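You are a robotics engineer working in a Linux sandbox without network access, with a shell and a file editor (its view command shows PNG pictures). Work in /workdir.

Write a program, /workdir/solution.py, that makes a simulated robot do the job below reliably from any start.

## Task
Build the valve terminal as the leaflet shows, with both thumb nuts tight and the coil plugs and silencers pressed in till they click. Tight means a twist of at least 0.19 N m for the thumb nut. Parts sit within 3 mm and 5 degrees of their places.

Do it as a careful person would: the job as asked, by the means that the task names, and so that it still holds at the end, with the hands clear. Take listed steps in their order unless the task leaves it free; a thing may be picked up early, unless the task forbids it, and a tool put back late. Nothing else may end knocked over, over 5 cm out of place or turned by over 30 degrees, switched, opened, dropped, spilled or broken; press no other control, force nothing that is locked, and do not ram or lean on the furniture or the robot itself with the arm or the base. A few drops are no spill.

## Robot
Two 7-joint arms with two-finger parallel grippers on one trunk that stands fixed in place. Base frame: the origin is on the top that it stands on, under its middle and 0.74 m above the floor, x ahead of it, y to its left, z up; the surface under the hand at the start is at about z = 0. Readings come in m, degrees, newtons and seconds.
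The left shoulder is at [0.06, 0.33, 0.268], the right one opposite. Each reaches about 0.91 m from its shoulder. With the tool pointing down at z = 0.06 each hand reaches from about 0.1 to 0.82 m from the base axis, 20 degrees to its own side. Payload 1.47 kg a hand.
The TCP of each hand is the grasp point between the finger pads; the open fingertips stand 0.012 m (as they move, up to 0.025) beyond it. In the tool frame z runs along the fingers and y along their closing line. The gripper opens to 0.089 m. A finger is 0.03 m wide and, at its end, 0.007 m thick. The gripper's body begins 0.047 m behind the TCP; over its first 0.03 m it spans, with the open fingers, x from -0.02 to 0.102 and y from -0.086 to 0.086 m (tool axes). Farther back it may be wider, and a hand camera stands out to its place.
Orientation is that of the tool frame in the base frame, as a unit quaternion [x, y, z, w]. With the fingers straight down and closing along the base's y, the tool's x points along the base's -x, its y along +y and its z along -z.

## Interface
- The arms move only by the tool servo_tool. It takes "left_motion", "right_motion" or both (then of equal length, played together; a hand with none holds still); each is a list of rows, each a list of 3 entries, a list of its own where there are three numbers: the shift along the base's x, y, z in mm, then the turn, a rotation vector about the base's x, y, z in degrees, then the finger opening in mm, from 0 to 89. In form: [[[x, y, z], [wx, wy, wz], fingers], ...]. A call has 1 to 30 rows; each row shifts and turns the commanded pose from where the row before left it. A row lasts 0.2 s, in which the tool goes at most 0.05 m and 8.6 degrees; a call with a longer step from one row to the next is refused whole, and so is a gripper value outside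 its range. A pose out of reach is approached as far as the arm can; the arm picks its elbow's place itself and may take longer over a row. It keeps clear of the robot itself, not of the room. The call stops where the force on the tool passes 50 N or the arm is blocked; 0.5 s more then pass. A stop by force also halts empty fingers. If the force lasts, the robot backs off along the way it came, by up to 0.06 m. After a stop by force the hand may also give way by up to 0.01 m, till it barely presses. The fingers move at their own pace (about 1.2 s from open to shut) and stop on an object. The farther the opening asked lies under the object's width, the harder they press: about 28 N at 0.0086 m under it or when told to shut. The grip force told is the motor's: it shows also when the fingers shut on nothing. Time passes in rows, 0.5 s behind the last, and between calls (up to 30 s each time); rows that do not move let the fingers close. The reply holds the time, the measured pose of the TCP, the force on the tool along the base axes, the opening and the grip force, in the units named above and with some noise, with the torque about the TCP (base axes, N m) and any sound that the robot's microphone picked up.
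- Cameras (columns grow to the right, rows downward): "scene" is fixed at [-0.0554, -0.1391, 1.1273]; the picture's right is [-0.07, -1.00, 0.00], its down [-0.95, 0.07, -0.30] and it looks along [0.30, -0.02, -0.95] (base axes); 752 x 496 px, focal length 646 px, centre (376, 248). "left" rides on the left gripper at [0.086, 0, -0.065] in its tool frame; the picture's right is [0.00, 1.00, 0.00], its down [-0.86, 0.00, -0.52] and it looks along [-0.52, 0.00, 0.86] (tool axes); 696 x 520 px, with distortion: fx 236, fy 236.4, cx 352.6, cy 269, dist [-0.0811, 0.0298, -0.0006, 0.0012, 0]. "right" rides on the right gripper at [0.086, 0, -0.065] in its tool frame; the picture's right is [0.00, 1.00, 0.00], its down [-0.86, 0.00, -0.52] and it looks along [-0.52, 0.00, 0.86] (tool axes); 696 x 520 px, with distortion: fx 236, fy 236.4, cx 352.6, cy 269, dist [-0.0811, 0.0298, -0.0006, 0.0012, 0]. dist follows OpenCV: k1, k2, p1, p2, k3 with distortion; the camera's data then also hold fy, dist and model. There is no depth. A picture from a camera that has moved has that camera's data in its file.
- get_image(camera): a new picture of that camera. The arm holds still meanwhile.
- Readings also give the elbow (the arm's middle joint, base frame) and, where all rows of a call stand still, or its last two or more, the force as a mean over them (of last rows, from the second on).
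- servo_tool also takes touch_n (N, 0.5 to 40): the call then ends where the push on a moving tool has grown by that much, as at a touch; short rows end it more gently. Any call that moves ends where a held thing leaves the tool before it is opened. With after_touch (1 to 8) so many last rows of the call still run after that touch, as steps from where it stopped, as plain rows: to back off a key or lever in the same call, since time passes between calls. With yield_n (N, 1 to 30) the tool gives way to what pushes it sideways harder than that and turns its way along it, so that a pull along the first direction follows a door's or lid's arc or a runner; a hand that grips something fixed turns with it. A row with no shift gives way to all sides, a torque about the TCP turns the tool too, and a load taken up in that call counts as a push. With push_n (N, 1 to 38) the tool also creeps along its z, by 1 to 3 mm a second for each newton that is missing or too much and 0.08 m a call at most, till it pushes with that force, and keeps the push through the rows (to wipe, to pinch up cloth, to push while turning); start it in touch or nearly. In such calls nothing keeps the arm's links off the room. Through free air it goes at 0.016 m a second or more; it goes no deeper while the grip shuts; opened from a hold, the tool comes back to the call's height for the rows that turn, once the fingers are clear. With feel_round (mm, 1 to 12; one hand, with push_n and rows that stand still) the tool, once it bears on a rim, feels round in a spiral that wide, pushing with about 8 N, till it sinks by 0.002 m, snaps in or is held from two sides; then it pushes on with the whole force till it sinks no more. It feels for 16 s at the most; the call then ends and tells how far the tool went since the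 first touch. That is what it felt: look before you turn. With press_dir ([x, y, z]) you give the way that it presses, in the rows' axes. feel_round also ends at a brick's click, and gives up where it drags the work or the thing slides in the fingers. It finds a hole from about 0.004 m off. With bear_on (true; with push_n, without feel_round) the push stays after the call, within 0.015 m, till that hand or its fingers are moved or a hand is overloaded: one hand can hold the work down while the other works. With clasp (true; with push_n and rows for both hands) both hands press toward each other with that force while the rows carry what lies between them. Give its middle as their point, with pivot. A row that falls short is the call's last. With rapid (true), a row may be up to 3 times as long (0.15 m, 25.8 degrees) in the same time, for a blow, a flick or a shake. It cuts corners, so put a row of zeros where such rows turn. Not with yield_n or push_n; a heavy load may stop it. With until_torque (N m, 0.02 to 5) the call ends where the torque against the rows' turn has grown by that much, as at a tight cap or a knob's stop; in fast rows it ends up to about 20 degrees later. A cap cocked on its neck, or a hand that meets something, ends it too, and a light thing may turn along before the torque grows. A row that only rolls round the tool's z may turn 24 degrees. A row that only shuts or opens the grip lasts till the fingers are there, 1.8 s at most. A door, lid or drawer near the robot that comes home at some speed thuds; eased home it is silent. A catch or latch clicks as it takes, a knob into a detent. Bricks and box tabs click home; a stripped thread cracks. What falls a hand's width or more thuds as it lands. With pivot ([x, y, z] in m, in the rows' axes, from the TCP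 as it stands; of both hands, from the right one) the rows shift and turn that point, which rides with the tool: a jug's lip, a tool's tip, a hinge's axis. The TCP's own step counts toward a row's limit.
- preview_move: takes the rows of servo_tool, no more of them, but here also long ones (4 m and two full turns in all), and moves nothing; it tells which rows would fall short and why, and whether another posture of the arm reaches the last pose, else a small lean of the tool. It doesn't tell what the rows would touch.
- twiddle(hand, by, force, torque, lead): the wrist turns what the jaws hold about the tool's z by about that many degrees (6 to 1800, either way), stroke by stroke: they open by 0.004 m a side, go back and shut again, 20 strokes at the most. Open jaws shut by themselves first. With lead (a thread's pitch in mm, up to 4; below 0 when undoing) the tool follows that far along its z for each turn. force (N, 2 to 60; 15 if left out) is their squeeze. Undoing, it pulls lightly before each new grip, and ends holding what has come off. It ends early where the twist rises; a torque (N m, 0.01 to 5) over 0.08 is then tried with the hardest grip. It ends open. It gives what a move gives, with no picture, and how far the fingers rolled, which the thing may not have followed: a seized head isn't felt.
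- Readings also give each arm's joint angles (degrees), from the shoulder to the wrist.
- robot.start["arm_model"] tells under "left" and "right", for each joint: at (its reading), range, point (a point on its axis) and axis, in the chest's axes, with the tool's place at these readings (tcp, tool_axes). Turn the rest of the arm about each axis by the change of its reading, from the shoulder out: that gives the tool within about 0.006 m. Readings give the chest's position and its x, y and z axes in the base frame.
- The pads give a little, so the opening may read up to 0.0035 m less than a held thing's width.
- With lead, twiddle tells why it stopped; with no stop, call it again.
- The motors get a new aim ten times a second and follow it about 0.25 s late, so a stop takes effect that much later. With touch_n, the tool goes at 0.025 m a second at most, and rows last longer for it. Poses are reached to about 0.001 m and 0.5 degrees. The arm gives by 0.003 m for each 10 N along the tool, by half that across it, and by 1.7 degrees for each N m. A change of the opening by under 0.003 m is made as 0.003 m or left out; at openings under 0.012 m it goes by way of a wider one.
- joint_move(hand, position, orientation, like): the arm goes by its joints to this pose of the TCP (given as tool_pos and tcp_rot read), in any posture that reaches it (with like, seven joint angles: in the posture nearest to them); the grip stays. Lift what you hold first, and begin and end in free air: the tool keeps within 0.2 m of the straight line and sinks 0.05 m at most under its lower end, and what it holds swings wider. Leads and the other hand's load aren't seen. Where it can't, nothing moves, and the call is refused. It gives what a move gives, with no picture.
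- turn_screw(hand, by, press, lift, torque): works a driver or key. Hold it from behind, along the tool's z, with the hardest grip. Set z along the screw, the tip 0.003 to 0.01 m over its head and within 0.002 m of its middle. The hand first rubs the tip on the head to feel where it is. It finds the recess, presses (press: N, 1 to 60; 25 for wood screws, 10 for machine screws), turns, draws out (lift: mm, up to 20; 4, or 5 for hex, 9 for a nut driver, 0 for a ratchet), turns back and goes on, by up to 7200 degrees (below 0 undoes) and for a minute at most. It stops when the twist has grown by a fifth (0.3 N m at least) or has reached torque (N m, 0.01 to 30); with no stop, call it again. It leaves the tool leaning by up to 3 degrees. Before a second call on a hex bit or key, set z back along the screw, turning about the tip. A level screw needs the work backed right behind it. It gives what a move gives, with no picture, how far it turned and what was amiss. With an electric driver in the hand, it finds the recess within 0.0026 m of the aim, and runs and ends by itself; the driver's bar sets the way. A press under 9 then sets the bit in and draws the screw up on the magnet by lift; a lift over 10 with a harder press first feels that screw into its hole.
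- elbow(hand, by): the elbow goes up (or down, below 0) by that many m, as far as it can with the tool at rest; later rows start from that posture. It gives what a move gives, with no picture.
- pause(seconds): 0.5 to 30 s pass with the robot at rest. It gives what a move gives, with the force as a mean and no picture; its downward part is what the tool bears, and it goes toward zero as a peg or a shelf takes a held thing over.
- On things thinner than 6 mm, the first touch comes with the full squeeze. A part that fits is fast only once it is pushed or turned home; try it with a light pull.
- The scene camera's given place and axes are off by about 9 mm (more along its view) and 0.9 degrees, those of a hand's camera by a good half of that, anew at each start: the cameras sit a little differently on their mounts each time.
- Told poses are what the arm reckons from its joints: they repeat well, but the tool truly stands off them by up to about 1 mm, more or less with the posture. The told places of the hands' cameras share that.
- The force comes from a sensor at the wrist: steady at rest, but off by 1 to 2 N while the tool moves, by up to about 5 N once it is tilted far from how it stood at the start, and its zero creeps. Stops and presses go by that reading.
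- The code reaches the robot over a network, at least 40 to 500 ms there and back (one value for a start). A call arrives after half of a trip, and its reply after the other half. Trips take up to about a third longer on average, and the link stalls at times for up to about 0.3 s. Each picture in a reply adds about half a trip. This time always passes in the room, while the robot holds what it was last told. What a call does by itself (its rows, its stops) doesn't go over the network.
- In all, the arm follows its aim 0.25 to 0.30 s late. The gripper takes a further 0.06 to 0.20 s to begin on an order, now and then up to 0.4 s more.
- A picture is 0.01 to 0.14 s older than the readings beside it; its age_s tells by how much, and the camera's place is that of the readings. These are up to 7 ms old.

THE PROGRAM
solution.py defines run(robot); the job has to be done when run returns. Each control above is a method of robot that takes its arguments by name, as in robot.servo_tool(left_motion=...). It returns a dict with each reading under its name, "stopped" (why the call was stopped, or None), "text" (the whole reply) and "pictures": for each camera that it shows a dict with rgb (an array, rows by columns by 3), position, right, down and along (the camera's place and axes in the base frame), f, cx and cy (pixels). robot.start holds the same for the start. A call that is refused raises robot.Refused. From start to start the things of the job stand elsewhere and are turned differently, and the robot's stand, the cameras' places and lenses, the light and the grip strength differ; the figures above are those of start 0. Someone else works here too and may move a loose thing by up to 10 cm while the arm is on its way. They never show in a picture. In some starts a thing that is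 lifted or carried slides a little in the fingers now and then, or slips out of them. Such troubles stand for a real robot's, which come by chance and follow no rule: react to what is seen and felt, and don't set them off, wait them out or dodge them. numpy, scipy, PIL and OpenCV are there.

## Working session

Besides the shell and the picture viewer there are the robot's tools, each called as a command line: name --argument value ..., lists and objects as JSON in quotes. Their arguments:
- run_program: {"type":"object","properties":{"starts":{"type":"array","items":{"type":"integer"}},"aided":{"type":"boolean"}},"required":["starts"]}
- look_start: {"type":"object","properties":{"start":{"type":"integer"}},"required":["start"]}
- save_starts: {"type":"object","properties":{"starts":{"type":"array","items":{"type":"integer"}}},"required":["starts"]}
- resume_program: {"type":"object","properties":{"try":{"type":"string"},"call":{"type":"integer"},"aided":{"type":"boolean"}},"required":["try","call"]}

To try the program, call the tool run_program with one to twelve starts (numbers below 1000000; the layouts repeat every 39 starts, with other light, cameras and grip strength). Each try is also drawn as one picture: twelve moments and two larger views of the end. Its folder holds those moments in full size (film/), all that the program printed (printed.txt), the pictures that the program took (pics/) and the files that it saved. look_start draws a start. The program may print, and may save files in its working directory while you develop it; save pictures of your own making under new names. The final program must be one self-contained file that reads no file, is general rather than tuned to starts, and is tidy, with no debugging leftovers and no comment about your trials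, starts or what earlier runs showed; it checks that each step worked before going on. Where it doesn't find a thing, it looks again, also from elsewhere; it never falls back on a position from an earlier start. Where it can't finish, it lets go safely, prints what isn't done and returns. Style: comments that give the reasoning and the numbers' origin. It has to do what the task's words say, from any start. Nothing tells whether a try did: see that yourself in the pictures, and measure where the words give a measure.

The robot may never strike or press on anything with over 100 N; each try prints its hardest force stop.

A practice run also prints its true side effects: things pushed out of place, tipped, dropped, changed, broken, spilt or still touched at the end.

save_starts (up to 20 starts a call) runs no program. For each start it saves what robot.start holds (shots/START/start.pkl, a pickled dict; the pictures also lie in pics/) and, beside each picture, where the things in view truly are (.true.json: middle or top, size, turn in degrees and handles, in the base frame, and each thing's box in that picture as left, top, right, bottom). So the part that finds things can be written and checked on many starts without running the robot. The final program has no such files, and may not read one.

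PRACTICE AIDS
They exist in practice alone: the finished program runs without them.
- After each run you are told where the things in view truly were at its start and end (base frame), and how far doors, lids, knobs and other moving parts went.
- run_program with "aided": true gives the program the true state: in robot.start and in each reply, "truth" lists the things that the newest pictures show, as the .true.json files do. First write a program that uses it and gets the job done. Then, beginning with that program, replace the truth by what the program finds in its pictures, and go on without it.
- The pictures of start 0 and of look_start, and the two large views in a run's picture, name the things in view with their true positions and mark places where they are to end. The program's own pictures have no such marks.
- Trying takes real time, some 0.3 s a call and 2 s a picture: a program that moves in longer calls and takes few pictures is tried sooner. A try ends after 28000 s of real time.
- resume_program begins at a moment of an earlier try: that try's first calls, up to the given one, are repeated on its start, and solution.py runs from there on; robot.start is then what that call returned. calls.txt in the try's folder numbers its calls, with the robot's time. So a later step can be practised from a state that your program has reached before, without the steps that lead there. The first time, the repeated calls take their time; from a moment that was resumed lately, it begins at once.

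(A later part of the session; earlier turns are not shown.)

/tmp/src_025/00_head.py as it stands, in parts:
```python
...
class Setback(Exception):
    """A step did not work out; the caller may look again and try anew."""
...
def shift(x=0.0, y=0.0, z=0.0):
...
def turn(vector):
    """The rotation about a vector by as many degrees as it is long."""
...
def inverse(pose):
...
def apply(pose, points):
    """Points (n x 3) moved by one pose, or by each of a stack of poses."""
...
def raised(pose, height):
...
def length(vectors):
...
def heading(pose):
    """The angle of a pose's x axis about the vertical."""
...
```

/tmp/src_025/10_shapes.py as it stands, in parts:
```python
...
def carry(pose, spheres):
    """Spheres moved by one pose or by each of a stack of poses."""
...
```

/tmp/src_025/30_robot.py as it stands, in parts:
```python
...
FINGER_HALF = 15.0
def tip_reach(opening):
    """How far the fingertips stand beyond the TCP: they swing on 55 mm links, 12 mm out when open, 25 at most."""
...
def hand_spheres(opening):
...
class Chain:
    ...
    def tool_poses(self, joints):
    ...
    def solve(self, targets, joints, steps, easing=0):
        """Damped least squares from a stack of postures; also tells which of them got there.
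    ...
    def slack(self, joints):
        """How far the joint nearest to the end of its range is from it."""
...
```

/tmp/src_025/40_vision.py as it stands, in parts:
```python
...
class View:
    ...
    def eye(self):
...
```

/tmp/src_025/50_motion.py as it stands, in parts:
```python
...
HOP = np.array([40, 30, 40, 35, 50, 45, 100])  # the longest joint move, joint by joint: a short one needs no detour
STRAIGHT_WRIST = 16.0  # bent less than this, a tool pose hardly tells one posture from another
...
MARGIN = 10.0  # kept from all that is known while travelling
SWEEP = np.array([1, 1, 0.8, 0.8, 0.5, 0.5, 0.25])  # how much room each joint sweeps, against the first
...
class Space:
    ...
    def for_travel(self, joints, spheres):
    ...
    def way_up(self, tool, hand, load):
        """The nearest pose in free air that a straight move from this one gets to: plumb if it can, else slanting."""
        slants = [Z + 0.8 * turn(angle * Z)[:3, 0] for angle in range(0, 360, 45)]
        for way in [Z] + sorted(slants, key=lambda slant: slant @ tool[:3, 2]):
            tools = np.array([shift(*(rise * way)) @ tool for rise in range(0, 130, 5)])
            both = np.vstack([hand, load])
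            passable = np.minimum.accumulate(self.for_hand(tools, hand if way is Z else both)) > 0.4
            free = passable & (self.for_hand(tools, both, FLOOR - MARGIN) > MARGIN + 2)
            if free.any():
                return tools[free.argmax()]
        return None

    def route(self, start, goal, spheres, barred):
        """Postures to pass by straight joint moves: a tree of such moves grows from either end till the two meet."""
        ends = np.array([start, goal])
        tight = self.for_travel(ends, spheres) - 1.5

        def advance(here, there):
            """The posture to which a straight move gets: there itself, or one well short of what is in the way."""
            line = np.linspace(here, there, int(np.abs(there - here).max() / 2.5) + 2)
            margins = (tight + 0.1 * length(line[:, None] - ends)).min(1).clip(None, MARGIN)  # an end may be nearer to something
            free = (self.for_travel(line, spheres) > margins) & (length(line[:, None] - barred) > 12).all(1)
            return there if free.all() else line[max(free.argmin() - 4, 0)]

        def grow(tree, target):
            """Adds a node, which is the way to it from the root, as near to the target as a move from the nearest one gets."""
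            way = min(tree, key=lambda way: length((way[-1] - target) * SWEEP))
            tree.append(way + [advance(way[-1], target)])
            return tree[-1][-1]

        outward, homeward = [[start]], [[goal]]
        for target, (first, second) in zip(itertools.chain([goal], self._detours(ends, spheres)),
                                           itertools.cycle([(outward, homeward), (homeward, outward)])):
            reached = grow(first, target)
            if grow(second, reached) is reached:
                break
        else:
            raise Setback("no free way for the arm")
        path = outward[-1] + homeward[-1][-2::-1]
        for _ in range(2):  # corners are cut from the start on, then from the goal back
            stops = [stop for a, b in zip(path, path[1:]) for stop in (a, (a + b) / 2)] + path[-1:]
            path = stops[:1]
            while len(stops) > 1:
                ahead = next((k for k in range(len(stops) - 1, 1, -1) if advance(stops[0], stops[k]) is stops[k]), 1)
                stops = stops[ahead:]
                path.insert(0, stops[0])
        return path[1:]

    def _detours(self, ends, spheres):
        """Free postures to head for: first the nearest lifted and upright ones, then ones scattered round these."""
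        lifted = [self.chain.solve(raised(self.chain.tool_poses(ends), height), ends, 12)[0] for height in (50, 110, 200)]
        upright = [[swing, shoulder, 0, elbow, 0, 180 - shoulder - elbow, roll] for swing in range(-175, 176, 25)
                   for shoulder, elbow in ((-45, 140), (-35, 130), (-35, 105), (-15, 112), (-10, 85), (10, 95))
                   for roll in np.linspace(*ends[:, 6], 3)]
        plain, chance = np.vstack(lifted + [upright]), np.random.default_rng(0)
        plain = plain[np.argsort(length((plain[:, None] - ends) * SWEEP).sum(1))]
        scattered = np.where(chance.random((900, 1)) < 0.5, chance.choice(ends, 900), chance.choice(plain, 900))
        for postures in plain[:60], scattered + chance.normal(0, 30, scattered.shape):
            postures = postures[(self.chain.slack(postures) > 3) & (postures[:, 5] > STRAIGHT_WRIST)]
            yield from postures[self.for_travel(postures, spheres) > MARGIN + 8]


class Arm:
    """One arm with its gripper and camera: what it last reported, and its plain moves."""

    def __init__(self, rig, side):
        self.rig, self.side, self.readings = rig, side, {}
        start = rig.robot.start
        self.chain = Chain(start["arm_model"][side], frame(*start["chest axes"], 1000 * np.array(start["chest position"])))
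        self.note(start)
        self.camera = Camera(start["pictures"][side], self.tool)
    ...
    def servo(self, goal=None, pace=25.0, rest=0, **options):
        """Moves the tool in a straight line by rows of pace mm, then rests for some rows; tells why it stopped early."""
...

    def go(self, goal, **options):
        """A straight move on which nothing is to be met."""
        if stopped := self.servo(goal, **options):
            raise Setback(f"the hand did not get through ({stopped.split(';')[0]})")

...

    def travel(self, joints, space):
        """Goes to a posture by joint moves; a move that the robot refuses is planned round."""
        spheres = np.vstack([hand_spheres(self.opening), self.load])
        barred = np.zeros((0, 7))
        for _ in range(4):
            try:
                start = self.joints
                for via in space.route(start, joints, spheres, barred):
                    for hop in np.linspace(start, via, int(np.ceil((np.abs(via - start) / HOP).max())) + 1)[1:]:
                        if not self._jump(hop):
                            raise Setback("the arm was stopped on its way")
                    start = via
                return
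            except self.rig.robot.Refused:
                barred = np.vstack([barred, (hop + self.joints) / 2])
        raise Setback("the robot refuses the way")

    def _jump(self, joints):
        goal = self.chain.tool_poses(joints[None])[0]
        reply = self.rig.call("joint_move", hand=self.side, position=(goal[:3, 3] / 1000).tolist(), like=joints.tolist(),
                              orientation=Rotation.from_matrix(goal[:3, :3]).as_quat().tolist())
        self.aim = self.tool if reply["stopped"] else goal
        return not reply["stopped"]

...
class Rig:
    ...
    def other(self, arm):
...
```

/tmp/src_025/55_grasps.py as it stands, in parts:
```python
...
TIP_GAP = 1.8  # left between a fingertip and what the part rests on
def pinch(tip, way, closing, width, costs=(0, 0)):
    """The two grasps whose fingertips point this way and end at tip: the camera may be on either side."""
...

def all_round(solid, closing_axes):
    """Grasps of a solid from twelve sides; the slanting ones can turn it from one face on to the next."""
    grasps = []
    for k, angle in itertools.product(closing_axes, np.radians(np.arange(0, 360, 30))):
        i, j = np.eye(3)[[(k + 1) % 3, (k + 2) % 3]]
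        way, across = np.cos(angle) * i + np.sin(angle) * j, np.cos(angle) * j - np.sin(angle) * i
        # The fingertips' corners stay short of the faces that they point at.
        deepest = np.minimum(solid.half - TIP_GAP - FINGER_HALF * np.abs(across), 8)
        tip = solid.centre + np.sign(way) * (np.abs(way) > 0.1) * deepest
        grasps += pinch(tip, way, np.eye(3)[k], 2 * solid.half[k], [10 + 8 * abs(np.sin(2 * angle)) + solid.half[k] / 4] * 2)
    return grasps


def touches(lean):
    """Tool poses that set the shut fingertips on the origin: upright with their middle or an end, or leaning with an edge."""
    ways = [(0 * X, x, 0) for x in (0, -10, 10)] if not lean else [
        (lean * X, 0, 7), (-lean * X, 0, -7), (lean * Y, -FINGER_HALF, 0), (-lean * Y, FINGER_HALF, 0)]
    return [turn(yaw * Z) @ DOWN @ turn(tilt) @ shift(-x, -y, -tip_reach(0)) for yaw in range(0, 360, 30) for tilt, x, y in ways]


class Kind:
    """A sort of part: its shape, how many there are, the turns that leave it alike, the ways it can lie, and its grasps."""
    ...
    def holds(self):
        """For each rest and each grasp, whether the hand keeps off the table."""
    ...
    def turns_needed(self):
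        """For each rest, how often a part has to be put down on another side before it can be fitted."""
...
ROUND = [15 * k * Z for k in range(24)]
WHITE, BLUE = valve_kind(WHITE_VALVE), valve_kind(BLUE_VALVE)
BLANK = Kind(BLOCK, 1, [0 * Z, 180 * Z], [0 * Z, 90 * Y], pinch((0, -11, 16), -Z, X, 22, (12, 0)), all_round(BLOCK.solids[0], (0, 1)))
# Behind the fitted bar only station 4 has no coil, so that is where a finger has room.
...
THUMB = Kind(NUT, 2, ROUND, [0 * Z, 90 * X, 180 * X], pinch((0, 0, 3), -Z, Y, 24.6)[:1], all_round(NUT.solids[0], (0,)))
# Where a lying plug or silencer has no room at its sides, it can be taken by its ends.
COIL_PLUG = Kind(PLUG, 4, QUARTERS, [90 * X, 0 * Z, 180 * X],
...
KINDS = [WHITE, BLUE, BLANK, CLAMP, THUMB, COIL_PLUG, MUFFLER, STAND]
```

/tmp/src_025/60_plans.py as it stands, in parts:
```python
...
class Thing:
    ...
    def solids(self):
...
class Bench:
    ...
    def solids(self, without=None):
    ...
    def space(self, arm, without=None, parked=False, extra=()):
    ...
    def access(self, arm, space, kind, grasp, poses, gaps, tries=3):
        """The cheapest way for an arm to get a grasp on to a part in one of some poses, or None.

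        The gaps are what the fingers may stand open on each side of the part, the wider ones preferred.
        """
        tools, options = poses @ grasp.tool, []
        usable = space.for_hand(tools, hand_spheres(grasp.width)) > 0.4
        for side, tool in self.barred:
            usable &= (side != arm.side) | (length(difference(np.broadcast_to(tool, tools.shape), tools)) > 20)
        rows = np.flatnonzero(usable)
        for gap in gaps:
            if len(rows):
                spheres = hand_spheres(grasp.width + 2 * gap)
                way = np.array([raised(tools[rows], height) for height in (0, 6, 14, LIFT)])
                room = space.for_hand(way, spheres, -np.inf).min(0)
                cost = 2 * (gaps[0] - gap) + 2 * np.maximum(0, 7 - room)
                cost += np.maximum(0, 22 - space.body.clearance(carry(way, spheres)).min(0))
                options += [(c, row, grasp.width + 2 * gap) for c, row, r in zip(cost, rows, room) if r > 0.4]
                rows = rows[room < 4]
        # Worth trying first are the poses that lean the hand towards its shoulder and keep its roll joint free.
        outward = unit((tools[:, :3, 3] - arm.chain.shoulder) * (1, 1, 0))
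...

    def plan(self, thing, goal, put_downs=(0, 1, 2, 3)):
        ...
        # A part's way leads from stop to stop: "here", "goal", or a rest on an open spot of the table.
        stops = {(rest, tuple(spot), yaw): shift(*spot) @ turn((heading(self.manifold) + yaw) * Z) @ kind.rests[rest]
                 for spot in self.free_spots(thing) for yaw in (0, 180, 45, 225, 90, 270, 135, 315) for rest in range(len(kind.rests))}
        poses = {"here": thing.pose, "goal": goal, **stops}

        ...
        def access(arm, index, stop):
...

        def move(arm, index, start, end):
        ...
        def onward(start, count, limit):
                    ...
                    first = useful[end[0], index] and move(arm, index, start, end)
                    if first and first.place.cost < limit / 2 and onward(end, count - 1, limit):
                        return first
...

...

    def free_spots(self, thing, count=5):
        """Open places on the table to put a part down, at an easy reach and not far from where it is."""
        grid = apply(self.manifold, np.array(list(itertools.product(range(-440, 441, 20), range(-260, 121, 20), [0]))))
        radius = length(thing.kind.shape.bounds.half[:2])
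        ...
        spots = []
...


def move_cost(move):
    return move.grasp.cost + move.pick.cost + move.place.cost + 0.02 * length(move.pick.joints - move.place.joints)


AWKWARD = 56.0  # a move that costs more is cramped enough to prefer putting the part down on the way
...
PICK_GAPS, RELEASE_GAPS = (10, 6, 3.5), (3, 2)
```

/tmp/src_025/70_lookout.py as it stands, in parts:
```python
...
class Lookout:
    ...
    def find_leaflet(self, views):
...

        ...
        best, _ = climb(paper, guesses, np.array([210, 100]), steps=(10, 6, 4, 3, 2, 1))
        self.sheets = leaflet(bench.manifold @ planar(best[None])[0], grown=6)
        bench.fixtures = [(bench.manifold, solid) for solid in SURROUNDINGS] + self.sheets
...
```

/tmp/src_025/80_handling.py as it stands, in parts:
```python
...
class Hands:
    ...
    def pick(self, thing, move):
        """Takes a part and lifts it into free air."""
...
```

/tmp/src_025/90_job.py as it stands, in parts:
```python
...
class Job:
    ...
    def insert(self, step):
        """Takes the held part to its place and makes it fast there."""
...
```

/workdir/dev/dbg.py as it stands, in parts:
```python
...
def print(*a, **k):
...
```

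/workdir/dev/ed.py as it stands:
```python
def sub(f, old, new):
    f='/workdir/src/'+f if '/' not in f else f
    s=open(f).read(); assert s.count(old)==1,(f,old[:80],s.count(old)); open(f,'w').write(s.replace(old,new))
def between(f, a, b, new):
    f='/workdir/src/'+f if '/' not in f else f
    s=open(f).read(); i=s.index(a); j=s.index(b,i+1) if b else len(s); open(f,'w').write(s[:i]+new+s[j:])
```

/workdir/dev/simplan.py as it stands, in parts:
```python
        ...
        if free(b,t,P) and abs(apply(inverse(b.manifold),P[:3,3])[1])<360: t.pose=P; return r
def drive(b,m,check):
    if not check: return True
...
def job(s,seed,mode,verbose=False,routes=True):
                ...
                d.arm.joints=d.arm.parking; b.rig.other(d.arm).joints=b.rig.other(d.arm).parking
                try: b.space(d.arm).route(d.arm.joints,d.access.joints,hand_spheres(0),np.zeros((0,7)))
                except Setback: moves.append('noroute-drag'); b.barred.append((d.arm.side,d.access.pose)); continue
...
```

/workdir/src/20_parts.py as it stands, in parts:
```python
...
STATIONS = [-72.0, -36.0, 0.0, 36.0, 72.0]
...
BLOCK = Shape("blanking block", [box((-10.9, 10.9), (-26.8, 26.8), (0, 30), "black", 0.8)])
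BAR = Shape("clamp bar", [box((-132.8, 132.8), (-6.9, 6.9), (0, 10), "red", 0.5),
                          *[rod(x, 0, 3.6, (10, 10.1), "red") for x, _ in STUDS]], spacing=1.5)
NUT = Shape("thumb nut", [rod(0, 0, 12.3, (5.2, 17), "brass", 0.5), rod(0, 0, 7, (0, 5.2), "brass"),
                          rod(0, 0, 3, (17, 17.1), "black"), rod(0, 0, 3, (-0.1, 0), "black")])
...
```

```bash
cd /workdir; cat > /tmp/e2.py <<'EOF'
import sys; sys.path.insert(0,'dev')
from ed import *
sub('70_lookout.py','grown=6)','grown=8)')
between('50_motion.py','    def route(self, start, goal','        def advance(here','''    def route(self, start, goal, spheres, barred, leeway):
        """Postures to pass by straight joint moves, or None: a tree of such moves grows from either end till the two meet.

        The tool strays no farther than the leeway from the box that its two ends span.
        """
        ends = np.array([start, goal])
        tight, places = self.for_travel(ends, spheres) - 1.5, self.chain.tool_poses(ends)[:, :3, 3]

        def near(postures):
            return (np.abs(self.chain.tool_poses(postures)[:, :3, 3] - places.mean(0)) < np.ptp(places, axis=0) / 2 + leeway).all(1)

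''')
sub('50_motion.py','''free = (self.for_travel(line, spheres) > margins) & (length(line[:, None] - barred) > 12).all(1)''','''free = (self.for_travel(line, spheres) > margins) & near(line) & (length(line[:, None] - barred) > 12).all(1)''')
sub('50_motion.py','''        for target, (first, second) in zip(itertools.chain([goal], self._detours(ends, spheres)),
                                           itertools.cycle([(outward, homeward), (homeward, outward)])):''','''        detours = (posture for postures in self._detours(ends, spheres) for posture in postures[near(postures)])
        for target, (first, second) in zip(itertools.chain([goal], detours), itertools.cycle([(outward, homeward), (homeward, outward)])):''')
sub('50_motion.py','''        else:
            raise Setback("no free way for the arm")
        path''','''        else:
            return None
        path''')
between('50_motion.py','    def _detours(self','class Arm:','''    def _detours(self, ends, spheres):
        """Stacks of free postures to head for: over the tool's straight line, then upright ones, then scattered round these."""
        chain, chance = self.chain, np.random.default_rng(0)
        tools, shares, boldness = chain.tool_poses(ends), chance.random((150, 1)), np.linspace(0.1, 1, 150)[:, None]
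        between = ends[0] + shares * (ends[1] - ends[0]) + boldness * chance.normal(0, 25, (150, 7))
        targets = chain.tool_poses(between)
        targets[:, :3, 3] = tools[0, :3, 3] + shares * (tools[1] - tools[0])[:3, 3] + 50 * Z + boldness * chance.normal(0, 60, (150, 3))
        upright = [[swing, shoulder, 0, elbow, 0, 180 - shoulder - elbow, roll] for swing in range(-175, 176, 25)
                   for shoulder, elbow in ((-45, 140), (-35, 130), (-35, 105), (-15, 112), (-10, 85), (10, 95))
                   for roll in np.linspace(*ends[:, 6], 3)]
        plain = np.vstack([chain.solve(raised(tools, height), ends, 12)[0] for height in (50, 110, 200)] + [upright])
        plain = plain[np.argsort(length((plain[:, None] - ends) * SWEEP).sum(1))]
        scattered = np.where(chance.random((900, 1)) < 0.5, chance.choice(ends, 900), chance.choice(plain, 900))
        for postures in chain.solve(targets, between, 6)[0], plain[:60], scattered + chance.normal(0, 30, scattered.shape):
            # With the elbow folded or the shoulder bent further than this, the robot fears for itself.
            postures = postures[(chain.slack(postures) > 3) & (postures[:, 5] > STRAIGHT_WRIST)
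                                & (postures[:, 3] < 160) & (np.abs(postures[:, 1]) < 70)]
            yield postures[self.for_travel(postures, spheres) > MARGIN + 8] if len(postures) else postures


''')
between('50_motion.py','    def travel(self','    def _jump','''    def travel(self, joints, space):
        """Goes to a posture by joint moves; a move that the robot refuses is planned round.

        A load stays low and near the straight way if it can, so that it does not fall far should it slip.
        """
        spheres, barred = np.vstack([hand_spheres(self.opening), self.load]), np.zeros((0, 7))
        for _ in range(4):
            start, leeways = self.joints, (70, 150, np.inf) if len(self.load) else (np.inf,)
            vias = next(filter(None, (space.route(start, joints, spheres, barred, leeway) for leeway in leeways)), None)
            if not vias:
                raise Setback("no free way for the arm")
            try:
                for via in vias:
                    for hop in np.linspace(start, via, int(np.ceil((np.abs(via - start) / HOP).max())) + 1)[1:]:
                        if not self._jump(hop):
                            raise Setback("the arm was stopped on its way")
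                    start = via
                return
            except self.rig.robot.Refused:
                barred = np.vstack([barred, (hop + self.joints) / 2])
        raise Setback("the robot refuses the way")

''')
sub('50_motion.py','''    def go(self, goal''','''    def relax(self, unloaded):
        """Gives way to what pushes on the tool, so that nothing springs when the fingers open."""
        for _ in range(2):  # the arm gives by 0.15 mm a newton across the tool, and by twice that along it
            push, along = self.force - unloaded, self.tool[:3, 2]
            self.servo(shift(*(0.15 * (push + (push @ along) * along))) @ self.aim, rest=2)
        self.aim = self.tool

    def go(self, goal''')
EOF
python /tmp/e2.py; cat dev/t41.py; python - <<'EOF'
import re
s=open('/workdir/dev/simplan.py').read()
old=s[s.index('def drive'):s.index('def job')]
new='''STAT=[]
def way(sp,a,g,spheres,leeways):
    for l in leeways:
        v=sp.route(a,g,spheres,np.zeros((0,7)),l)
        if v: return v,l
    raise Setback('no way')
def drive(b,m,check):
    if not check: return True
    a=m.arm; o=b.rig.other(a); o.joints=o.parking
    try:
        way(b.space(a),a.joints,m.pick.joints,hand_spheres(m.pick.opening),(np.inf,))
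        th=check; load_=carry(inverse(m.grasp.tool),th.kind.spheres); t0=time.time()
        v,l=way(b.space(a,th),m.pick.joints,m.place.joints,np.vstack([hand_spheres(m.grasp.width),load_]),(70,150,np.inf))
        v=[m.pick.joints]+v; line=np.vstack([np.linspace(p,q,20) for p,q in zip(v,v[1:])]); P=a.chain.tool_poses(line)[:,:3,3]
        STAT.append((th.kind.name,l,P[:,2].max(),length(np.diff(P,axis=0)).sum(),time.time()-t0,len(v),m.pick.joints,m.place.joints))
    except Setback: return False
    a.joints=m.place.joints; return True
'''
s=s.replace(old,new).replace("try: b.space(d.arm).route(d.arm.joints,d.access.joints,hand_spheres(0),np.zeros((0,7)))","try: way(b.space(d.arm),d.arm.joints,d.access.joints,hand_spheres(0),(np.inf,))")
s+='''    print('leeways',collections.Counter(x[1] for x in STAT),'height pct',np.percentile([x[2] for x in STAT],[50,90,97,100]),'len',np.percentile([x[3] for x in STAT],[50,90,97,100]),'time',np.percentile([x[4] for x in STAT],[50,90,97,100]))
    for x in STAT:
        if x[1]>150: print(x[0],x[1],round(x[2]),round(x[3]),'%.0fs'%x[4],x[6].round(),x[7].round())
'''
open('/workdir/dev/simplan.py','w').write(s)
EOF
export OMP_NUM_THREADS=1; (timeout 560 python dev/simplan.py - "range(0,10)" 1 > /tmp/a.txt 2>&1 &  timeout 560 python dev/simplan.py - "range(10,20)" 1 > /tmp/b.txt 2>&1; wait); cat /tmp/a.txt /tmp/b.txt
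```

```text
import re,glob,sys,numpy as np
rows=[]
for f in sorted(glob.glob(f'runs/{sys.argv[1]}_*/log.txt')):
    hold=False;pts=[];qs=[]
    for l in open(f):
        if l.startswith('PICK'): name=l.strip()[:40]
        if 'hold vs plan' in l: hold=True;pts=[];qs=[];t0=None
        m=re.match(r'  #(\d+) (\d+)s (joint|servo) (\w) (?:\{.*?\})? *\[(.*?)\] F.* q \[(.*?)\]',l)
        if hold and m:
            p=np.array(m[5].split(),float)
            if not pts: side=m[4];t0=int(m[2])
            if m[4]==side: pts.append(p); qs.append(np.array(m[6].split(),float)); t1=int(m[2])
        if hold and ('PIC' in l):
            hold=False;P=np.array(pts)
            if len(P)>2:
                L=np.linalg.norm(np.diff(P[1:],axis=0),axis=1).sum(); D=np.linalg.norm(P[-1]-P[1])
                rows.append((f[5:-8],name,P[:,2].max(),L,D,t1-t0,(qs[-1]-qs[1]).astype(int)))
z=np.array([r[2] for r in rows]);print(len(rows),np.percentile(z,[50,75,90,95,100]), np.percentile([r[3]-r[4] for r in rows],[50,75,90,95,100]).round())
for r in rows:
    if r[2]>260 or r[3]-r[4]>350: print(r[0],r[1],'z %.0f L %.0f D %.0f t %d'%r[2:6],r[6])
1 early [('silencer', 'put')] 4s
1 2 coil plug in station 3 rest 0 [ 131. -168.    9.] [ 238. -170.    9.] True ['r> 19+18+17', 'noroute', 'l> 19+2+20', 'l 3+10+9'] 14.7s
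2 early [('blue valve', 'put'), ('clamp bar', 'drag [-14.  69.   0.] lean 0')] 12s
3 early [('clamp bar', 'drag [-20.   4.   0.] lean 0')] 8s
4 early [('silencer', 'drag [ -8. -39.   0.] lean 0'), ('silencer', 'drag [  4. -20.   0.] lean 0'), ('silencer', 'drag [ -4. -20.   0.] lean 0'), ('silencer', 'none')] 23s
5 early [('clamp bar', 'put')] 1s
n 138 fail 0 moves Counter({1: 91, 2: 46, 4: 1}) flipped 0 noroute 1 time 2.2 max 14.7
leeways Counter({70: 183, 150: 3}) height pct [145.06 169.69 182.4  195.04] len [264.27 538.92 664.99 914.64] time [0.19 0.61 1.3  3.61]
11 12 clamp bar rest 0 [277. 271.   5.] [-199.  -21.    5.] True ['drag r [22. 33.  0.] lean 0 c14', 'r 0+2+14'] 8.0s
12 early [('silencer', 'drag [-58. -39.   0.] lean 0')] 9s
14 early [('clamp bar', 'put')] 3s
15 early [('clamp bar', 'drag [ 8. 39.  0.] lean 0')] 7s
15 16 left silencer rest 0 [ 348. -171.    8.] [246. 266.   8.] True ['l> 19+17+8', 'r> 19+1+1', 'l 3+16+1'] 14.2s
17 18 coil plug in station 3 rest 0 [  84. -226.    9.] [ 295. -217.    9.] True ['r> 19+27+11', 'r 0+24+5'] 31.1s
18 early [('white valve', 'put'), ('coil plug', 'drag [69. 14.  0.] lean 0')] 9s
19 20 right silencer rest 0 [ -1. -81.   8.] [ 153. -303.    8.] True ['drag l [ 14. -69.   0.] lean 25 c28', 'r 0+14+23'] 7.4s
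n 140 fail 0 moves Counter({1: 91, 2: 48, 3: 1}) flipped 0 noroute 0 time 2.5 max 31.1
leeways Counter({70: 183, inf: 4, 150: 1}) height pct [141.64 171.33 184.47 811.35] len [ 270.18  478.85  593.71 2191.04] time [ 0.17  0.59  1.44 12.25]
silencer inf 798 1962 11s [116. -28.  -1. 172. -47.  69. 146.] [47. 53.  1. 63. 38. 89. 54.]
coil plug inf 811 2191 12s [ 61. -27.  79. 162.  -1.  80. 149.] [ -47.   25.   81.  151.   14.   74. -145.]
coil plug inf 545 1203 9s [ 69. -29.  66. 166. -19.  62. 137.] [ 60.   2.  11. 136. -54.  42. -68.]
silencer inf 481 1677 2s [-139.   -4.  -72.  153.  -33.   83.  166.] [  8. -28.  30. 167.  81.  34.  74.]
```

```bash
cd /workdir; cat > /tmp/e3.py <<'EOF'
import sys; sys.path.insert(0,'dev')
from ed import *
between('55_grasps.py','def all_round(','def touches','''def all_round(solid, closing_axes, gap=TIP_GAP):
    """Grasps of a solid from twelve sides; the slanting ones can turn it from one face on to the next."""
    grasps = []
    for k, angle in itertools.product(closing_axes, np.radians(np.arange(0, 360, 30))):
        i, j = np.eye(3)[[(k + 1) % 3, (k + 2) % 3]]
        way, across = np.cos(angle) * i + np.sin(angle) * j, np.cos(angle) * j - np.sin(angle) * i
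        # The fingertips' corners stay short of the faces that they point at.
        deepest = np.minimum(solid.half - gap - FINGER_HALF * np.abs(across), 8)
        tip = solid.centre + np.sign(way) * (np.abs(way) > 0.1) * deepest
        grasps += pinch(tip, way, np.eye(3)[k], 2 * solid.half[k], [10 + 8 * abs(np.sin(2 * angle)) + solid.half[k] / 4] * 2)
    return grasps


def astride_bar(x, lean):
    """The grasps across the clamp bar at x, with the fingers leaning along it."""
    sine, cosine = np.sin(np.radians(lean)), np.cos(np.radians(lean))
    return pinch((x, 0, TIP_GAP + FINGER_HALF * abs(sine)), (sine, 0, -cosine), Y, 14, [10 + abs(x) / 4 + abs(lean) / 2] * 2)


''')
between('55_grasps.py','BLANK = Kind','# Where a lying plug','''BLANK = Kind(BLOCK, 1, [0 * Z, 180 * Z], [0 * Z, 90 * Y, 90 * X], pinch((0, -11, 16), -Z, X, 22, (12, 0)),
             all_round(BLOCK.solids[0], (0, 1)))
# Behind the fitted bar only station 4 has no coil, so that is where a finger has room.
CLAMP = Kind(BAR, 1, [0 * Z, 180 * Z], [0 * Z], pinch((STATIONS[3], 0, TIP_GAP), -Z, Y, 14, (6, 0)),
             [grasp for x in (-90, -60, -20, 0, 20, 60, 90) for lean in (0, -25, 25, -50, 50) for grasp in astride_bar(x, lean)])
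# A nut can also lie tilted, on the rims of its hub and its knurl. The pads meet it only along a line, so they go deep.
THUMB = Kind(NUT, 2, ROUND, [0 * Z, 90 * X, 180 * X, 38 * X], pinch((0, 0, 3), -Z, Y, 24.6)[:1],
             all_round(NUT.bounds, (0,), gap=0.8) + pinch((0, -9, 8.5), -Y, Z, 17, (25, 25)))
''')
sub('60_plans.py','''                cost = 2 * (gaps[0] - gap) + 2 * np.maximum(0, 7 - room)''','''                cost = 2 * (gaps[0] - gap) + 3 * np.maximum(0, 7 - room)''')
sub('60_plans.py','rows = rows[room < 4]','rows = rows[room < 7]')
sub('60_plans.py','''        stops = {(rest, tuple(spot), yaw): shift(*spot) @ turn((heading(self.manifold) + yaw) * Z) @ kind.rests[rest]
                 for spot in self.free_spots(thing) for yaw in (0, 180, 45, 225, 90, 270, 135, 315) for rest in range(len(kind.rests))}
''','''        stops = self.stops(thing)
''')
sub('60_plans.py','first.place.cost < limit / 2 and','first.place.cost + swing(first) < limit / 2 and')
between('60_plans.py','    def free_spots','        grid = apply','''    def lodgings(self, thing, move):
        """Ways to put down a held part that cannot go where it was to: on open spots, and lastly where it was taken from."""
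        space, stops = self.space(move.arm, parked=True), self.stops(thing)
        for stop in sorted(stops, key=lambda stop: thing.kind.turns_needed[stop[0]]):
            access = self.access(move.arm, space, thing.kind, move.grasp, stops[stop] @ thing.kind.twins, PICK_GAPS)
            if access and access.cost < AWKWARD / 2:
                yield access
        yield move.pick

    def stops(self, thing):
        """A part's poses on open spots of the table, by its rest, the spot and its heading."""
        return {(order, tuple(spot), yaw): shift(*spot) @ turn((heading(self.manifold) + yaw) * Z) @ rest
                for spot in self.free_spots(thing) for yaw in (0, 180, 45, 225, 90, 270, 135, 315)
                for order, rest in enumerate(thing.kind.rests)}

    def free_spots(self, thing, count=5):
        """Open places on the table to put a part down, at an easy reach and not far from where it is."""
''')
sub('60_plans.py','''def move_cost(move):
    return move.grasp.cost + move.pick.cost + move.place.cost + 0.02 * length(move.pick.joints - move.place.joints)
''','''def swing(move):
    """The cost of the change of posture in a move; a large one cannot be made with the hand kept low."""
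    return np.interp(length(move.pick.joints - move.place.joints), (0, 140, 400), (0, 3, 45))


def move_cost(move):
    return move.grasp.cost + move.pick.cost + move.place.cost + swing(move)
''')
EOF
python /tmp/e3.py; export OMP_NUM_THREADS=1; python - <<'EOF'
import sys; sys.path.insert(0,'/workdir/dev')
from core import *
for k in KINDS[:-1]:
    print(k.name,len(k.grasps),k.turns_needed,k.holds.sum(1))
k=THUMB
print(k.rests[3], apply(k.rests[3],[[0,-7,0],[0,-12.3,5.2]]))
for i,g in enumerate(k.grasps): print(i,g.tool[:3,2].round(2),(g.tool[:3,3]+g.tool[:3,2]*tip_reach(g.width)).round(1),g.tool[:3,0].round(1),k.holds[:,i])
EOF
```

```text
white valve 50 [0 1 1 1 1 2] [18  8  8  8  8 10]
blue valve 50 [0 1 1 1 1 2] [18  8  8  8  8 10]
blanking block 50 [0 1 1] [18 16 16]
clamp bar 72 [0] [58]
thumb nut 27 [0 1 2 1] [ 9 18  8  8]
coil plug 29 [0 0 1] [20  9  8]
silencer 28 [0 1] [20  8]
[[ 1.    0.    0.    0.  ]
 [ 0.    0.79 -0.62  6.83]
 [ 0.    0.62  0.79  4.3 ]
 [ 0.    0.    0.    1.  ]] [[ 0.    1.32 -0.01]
 [ 0.   -6.06  0.82]]
0 [ 0.  0. -1.] [0. 0. 3.] [-1.  0.  0.] [ True False False False]
1 [0. 1. 0.] [0.  8.  8.5] [0. 0. 1.] [False  True False False]
2 [0. 1. 0.] [0.  8.  8.5] [ 0.  0. -1.] [False  True False False]
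3 [0.   0.87 0.5 ] [0.  4.  3.3] [ 0.  -0.5  0.9] [False  True False False]
4 [0.   0.87 0.5 ] [0.  4.  3.3] [ 0.   0.5 -0.9] [False  True  True False]
5 [0.   0.5  0.87] [ 0.  -1.5  8.8] [ 0.  -0.9  0.5] [False  True  True False]
6 [0.   0.5  0.87] [ 0.  -1.5  8.8] [ 0.   0.9 -0.5] [False False  True False]
7 [0. 0. 1.] [ 0.   0.  16.3] [ 0. -1.  0.] [False False  True False]
8 [0. 0. 1.] [ 0.   0.  16.3] [ 0.  1. -0.] [False False  True False]
9 [-0.   -0.5   0.87] [-0.   1.5  8.8] [ 0.  -0.9 -0.5] [False False  True False]
10 [-0.   -0.5   0.87] [-0.   1.5  8.8] [0.  0.9 0.5] [False  True  True False]
11 [-0.   -0.87  0.5 ] [-0.  -4.   3.3] [ 0.  -0.5 -0.9] [False  True  True False]
12 [ 0.   -0.87  0.5 ] [ 0.  -4.   3.3] [0.  0.5 0.9] [False  True False False]
13 [ 0. -1.  0.] [ 0.  -8.   8.5] [ 0. -0. -1.] [False  True False False]
14 [ 0. -1.  0.] [ 0.  -8.   8.5] [0. 0. 1.] [False  True False False]
15 [ 0.   -0.87 -0.5 ] [ 0.  -4.  13.7] [ 0.   0.5 -0.9] [False  True False  True]
16 [ 0.   -0.87 -0.5 ] [ 0.  -4.  13.7] [ 0.  -0.5  0.9] [ True  True False  True]
17 [-0.   -0.5  -0.87] [-0.   1.5  8.2] [ 0.   0.9 -0.5] [ True  True False  True]
18 [ 0.   -0.5  -0.87] [0.  1.5 8.2] [ 0.  -0.9  0.5] [ True False False  True]
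19 [ 0. -0. -1.] [0.  0.  0.7] [ 0.  1. -0.] [ True False False False]
20 [ 0. -0. -1.] [0.  0.  0.7] [ 0. -1.  0.] [ True False False False]
21 [ 0.    0.5  -0.87] [ 0.  -1.5  8.2] [0.  0.9 0.5] [ True False False  True]
22 [-0.    0.5  -0.87] [-0.  -1.5  8.2] [ 0.  -0.9 -0.5] [ True  True False  True]
23 [ 0.    0.87 -0.5 ] [ 0.   4.  13.7] [0.  0.5 0.9] [ True  True False  True]
24 [ 0.    0.87 -0.5 ] [ 0.   4.  13.7] [ 0.  -0.5 -0.9] [False  True False  True]
25 [ 0. -1.  0.] [ 0.  -9.   8.5] [1. 0. 0.] [False  True False False]
26 [ 0. -1.  0.] [ 0.  -9.   8.5] [-1.  0.  0.] [False  True False False]
```

```bash
cd /workdir; grep -h "twidd" runs/025_*/log.txt | grep torque | sed -E 's/^.*twidd . (\{[^}]*\}).* T (\[[^]]*\]).*dR \[[^]]*\]/\2/' | cut -c1-170 | awk '{$1="";$2="";$3="";print}' | sed -E 's/^[^a-z{]*//' | sort | uniq -c | sort -rn | head -50; grep -l "does not get tight" runs/025_*/log.txt
```

```text
     15 the twist at the wrist rose to the torque asked for {'fingers rolled': 1.0, 'strokes': 2}
      3 the twist at the wrist rose to the torque asked for {'fingers rolled': 0.0, 'strokes': 2}
      2 the twist at the wrist rose to the torque asked for {'fingers rolled': 22.0, 'strokes': 2}
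      2 the twist at the wrist rose to the torque asked for {'fingers rolled': 21.0, 'strokes': 2}
      2 the twist at the wrist rose to the torque asked for {'fingers rolled': 17.0, 'strokes': 2}
      1 the twist at the wrist rose to the torque asked for {'fingers rolled': 65.0, 'strokes': 2}
      1 the twist at the wrist rose to the torque asked for {'fingers rolled': 60.0, 'strokes': 4}
      1 the twist at the wrist rose to the torque asked for {'fingers rolled': 58.0, 'strokes': 2}
      1 the twist at the wrist rose to the torque asked for {'fingers rolled': 433.0, 'strokes': 5}
      1 the twist at the wrist rose to the torque asked for {'fingers rolled': 412.0, 'strokes': 7}
      1 the twist at the wrist rose to the torque asked for {'fingers rolled': 394.0, 'strokes': 5}
      1 the twist at the wrist rose to the torque asked for {'fingers rolled': 39.0, 'strokes': 2}
      1 the twist at the wrist rose to the torque asked for {'fingers rolled': 384.0, 'strokes': 5}
      1 the twist at the wrist rose to the torque asked for {'fingers rolled': 353.0, 'strokes': 7}
      1 the twist at the wrist rose to the torque asked for {'fingers rolled': 351.0, 'strokes': 5}
      1 the twist at the wrist rose to the torque asked for {'fingers rolled': 288.0, 'strokes': 8}
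      1 the twist at the wrist rose to the torque asked for {'fingers rolled': 263.0, 'strokes': 5}
      1 the twist at the wrist rose to the torque asked for {'fingers rolled': 231.0, 'strokes': 5}
      1 the twist at the wrist rose to the torque asked for {'fingers rolled': 227.0, 'strokes': 4}
      1 the twist at the wrist rose to the torque asked for {'fingers rolled': 221.0, 'strokes': 4}
      1 the twist at the wrist rose to the torque asked for {'fingers rolled': 219.0, 'strokes': 4}
      1 the twist at the wrist rose to the torque asked for {'fingers rolled': 203.0, 'strokes': 4}
      1 the twist at the wrist rose to the torque asked for {'fingers rolled': 2.0, 'strokes': 2}
      1 the twist at the wrist rose to the torque asked for {'fingers rolled': 199.0, 'strokes': 4}
      1 the twist at the wrist rose to the torque asked for {'fingers rolled': 194.0, 'strokes': 5}
      1 the twist at the wrist rose to the torque asked for {'fingers rolled': 193.0, 'strokes': 5}
      1 the twist at the wrist rose to the torque asked for {'fingers rolled': 173.0, 'strokes': 4}
      1 the twist at the wrist rose to the torque asked for {'fingers rolled': 150.0, 'strokes': 4}
      1 the twist at the wrist rose to the torque asked for {'fingers rolled': 143.0, 'strokes': 4}
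      1 the twist at the wrist rose to the torque asked for {'fingers rolled': 138.0, 'strokes': 3}
      1 the twist at the wrist rose to the torque asked for {'fingers rolled': 11.0, 'strokes': 2}
      1 the twist at the wrist rose to the torque asked for {'fingers rolled': 103.0, 'strokes': 4}
      1 it turns too hard, or the strokes slip, at about 0.21 N m {'fingers rolled': 185.0, 'strokes': 4}
runs/025_start17/log.txt
```

```bash
cd /workdir; grep -E "twidd|tight" runs/025_start17/log.txt | sed -E 's/ F \[.*dR \[[^]]*\]//' | cut -c1-220 | tail -32; ls runs/025_start17 | grep -v pkl; cat runs/025_start17/printed.txt | head; grep -i -B1 -A3 "twist" runs/025_start17/*.txt | grep -v "^runs/025_start17/log" | head -20
```

```text
  #248 538s twidd l {'by': 1440.0, 'force': 15, 'lead': np.float64(1.0)} [288.  191.5 100.3]  {'fingers rolled': 1040.0, 'strokes': 7} 
  #251 603s twidd l {'by': np.float64(963.0594339096396), 'force': 15, 'lead': np.float64(1.0)} [287.8 192.   96.8]  {'fingers rolled': 900.0, 'strokes': 6} 
  #288 727s twidd r {'by': 1440.0, 'force': 15, 'lead': np.float64(1.0)} [288.3 -51.5 101.1]  {'fingers rolled': 920.0, 'strokes': 6} 
  #291 791s twidd r {'by': np.float64(1166.43122254733), 'force': 15, 'lead': np.float64(1.0)} [287.8 -52.9  97.1]  {'fingers rolled': 900.0, 'strokes': 6} 
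  #294 820s twidd r {'by': np.float64(242.57175644741446), 'force': 15, 'lead': np.float64(1.0)} [287.8 -52.   96.4]  {'fingers rolled': 243.0, 'strokes': 3} 
  #305 862s twidd r {'by': 720, 'force': 15, 'lead': np.float64(1.0), 'torque': 0.26} [288.3 -52.2  98.8] the twist at the wrist rose to the torque asked for {'fingers rolled': 227.0, 'strokes': 4} 
  #306 874s twidd r {'by': 720, 'force': 15, 'lead': np.float64(1.0), 'torque': 0.26} [288.6 -52.   98.7] the twist at the wrist rose to the torque asked for {'fingers rolled': 1.0, 'strokes': 2} 
DONE tightening the right thumb nut 877s
  #315 915s twidd r {'by': 720, 'force': 15, 'lead': np.float64(1.0), 'torque': 0.26} [288.4 192.   98.7] the twist at the wrist rose to the torque asked for {'fingers rolled': 219.0, 'strokes': 4} 
  #316 928s twidd r {'by': 720, 'force': 15, 'lead': np.float64(1.0), 'torque': 0.26} [288.6 192.   98.4] the twist at the wrist rose to the torque asked for {'fingers rolled': 1.0, 'strokes': 2} 
DONE tightening the left thumb nut 930s
  #325 1006s twidd r {'by': 720, 'force': 15, 'lead': np.float64(1.0), 'torque': 0.26} [288.  -52.3  95.5] the twist at the wrist rose to the torque asked for {'fingers rolled': 288.0, 'strokes': 8} 
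  #326 1044s twidd r {'by': 720, 'force': 15, 'lead': np.float64(1.0), 'torque': 0.26} [288.3 -51.7  94.8] the twist at the wrist rose to the torque asked for {'fingers rolled': 263.0, 'strokes': 5} 
  #327 1091s twidd r {'by': 720, 'force': 15, 'lead': np.float64(1.0), 'torque': 0.26} [288.  -52.2  94.9] the twist at the wrist rose to the torque asked for {'fingers rolled': 353.0, 'strokes': 7} 
  #328 1117s twidd r {'by': 720, 'force': 15, 'lead': np.float64(1.0), 'torque': 0.26} [287.6 -53.   94.7] the twist at the wrist rose to the torque asked for {'fingers rolled': 173.0, 'strokes': 4} 
  #329 1168s twidd r {'by': 720, 'force': 15, 'lead': np.float64(1.0), 'torque': 0.26} [287.7 -52.1  94.8] the twist at the wrist rose to the torque asked for {'fingers rolled': 412.0, 'strokes': 7} 
SAY retightening the right thumb nut: it does not get tight
AGAIN retightening the right thumb nut 1171s
  #337 1192s twidd r {'by': 720, 'force': 15, 'lead': np.float64(1.0), 'torque': 0.26} [288.  -52.6  99.5] the twist at the wrist rose to the torque asked for {'fingers rolled': 1.0, 'strokes': 2} 
DONE retightening the right thumb nut 1194s
calls.txt
film
film.png
log.txt
pics
printed.txt
solution.py
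retightening the right thumb nut: it does not get tight
fitting the coil plug in station 3: the coil plug is not on its place
fitting the coil plug in station 3: the robot refuses the way
fitting the coil plug in station 3: the hand did not get through (stopped in row 2 (right hand): the force on the tool changed by as much as was asked)
fitting the coil plug in station 5: the coil plug is not on its place
fitting the coil plug in station 5: no coil plug is to be found
fitting the coil plug in station 5: no coil plug is to be found
fitting the coil plug in station 5: the coil plug is no longer there
fitting the coil plug in station 5: the coil plug is no longer there
fitting the coil plug in station 5: no coil plug is to be found
--
--
--
```

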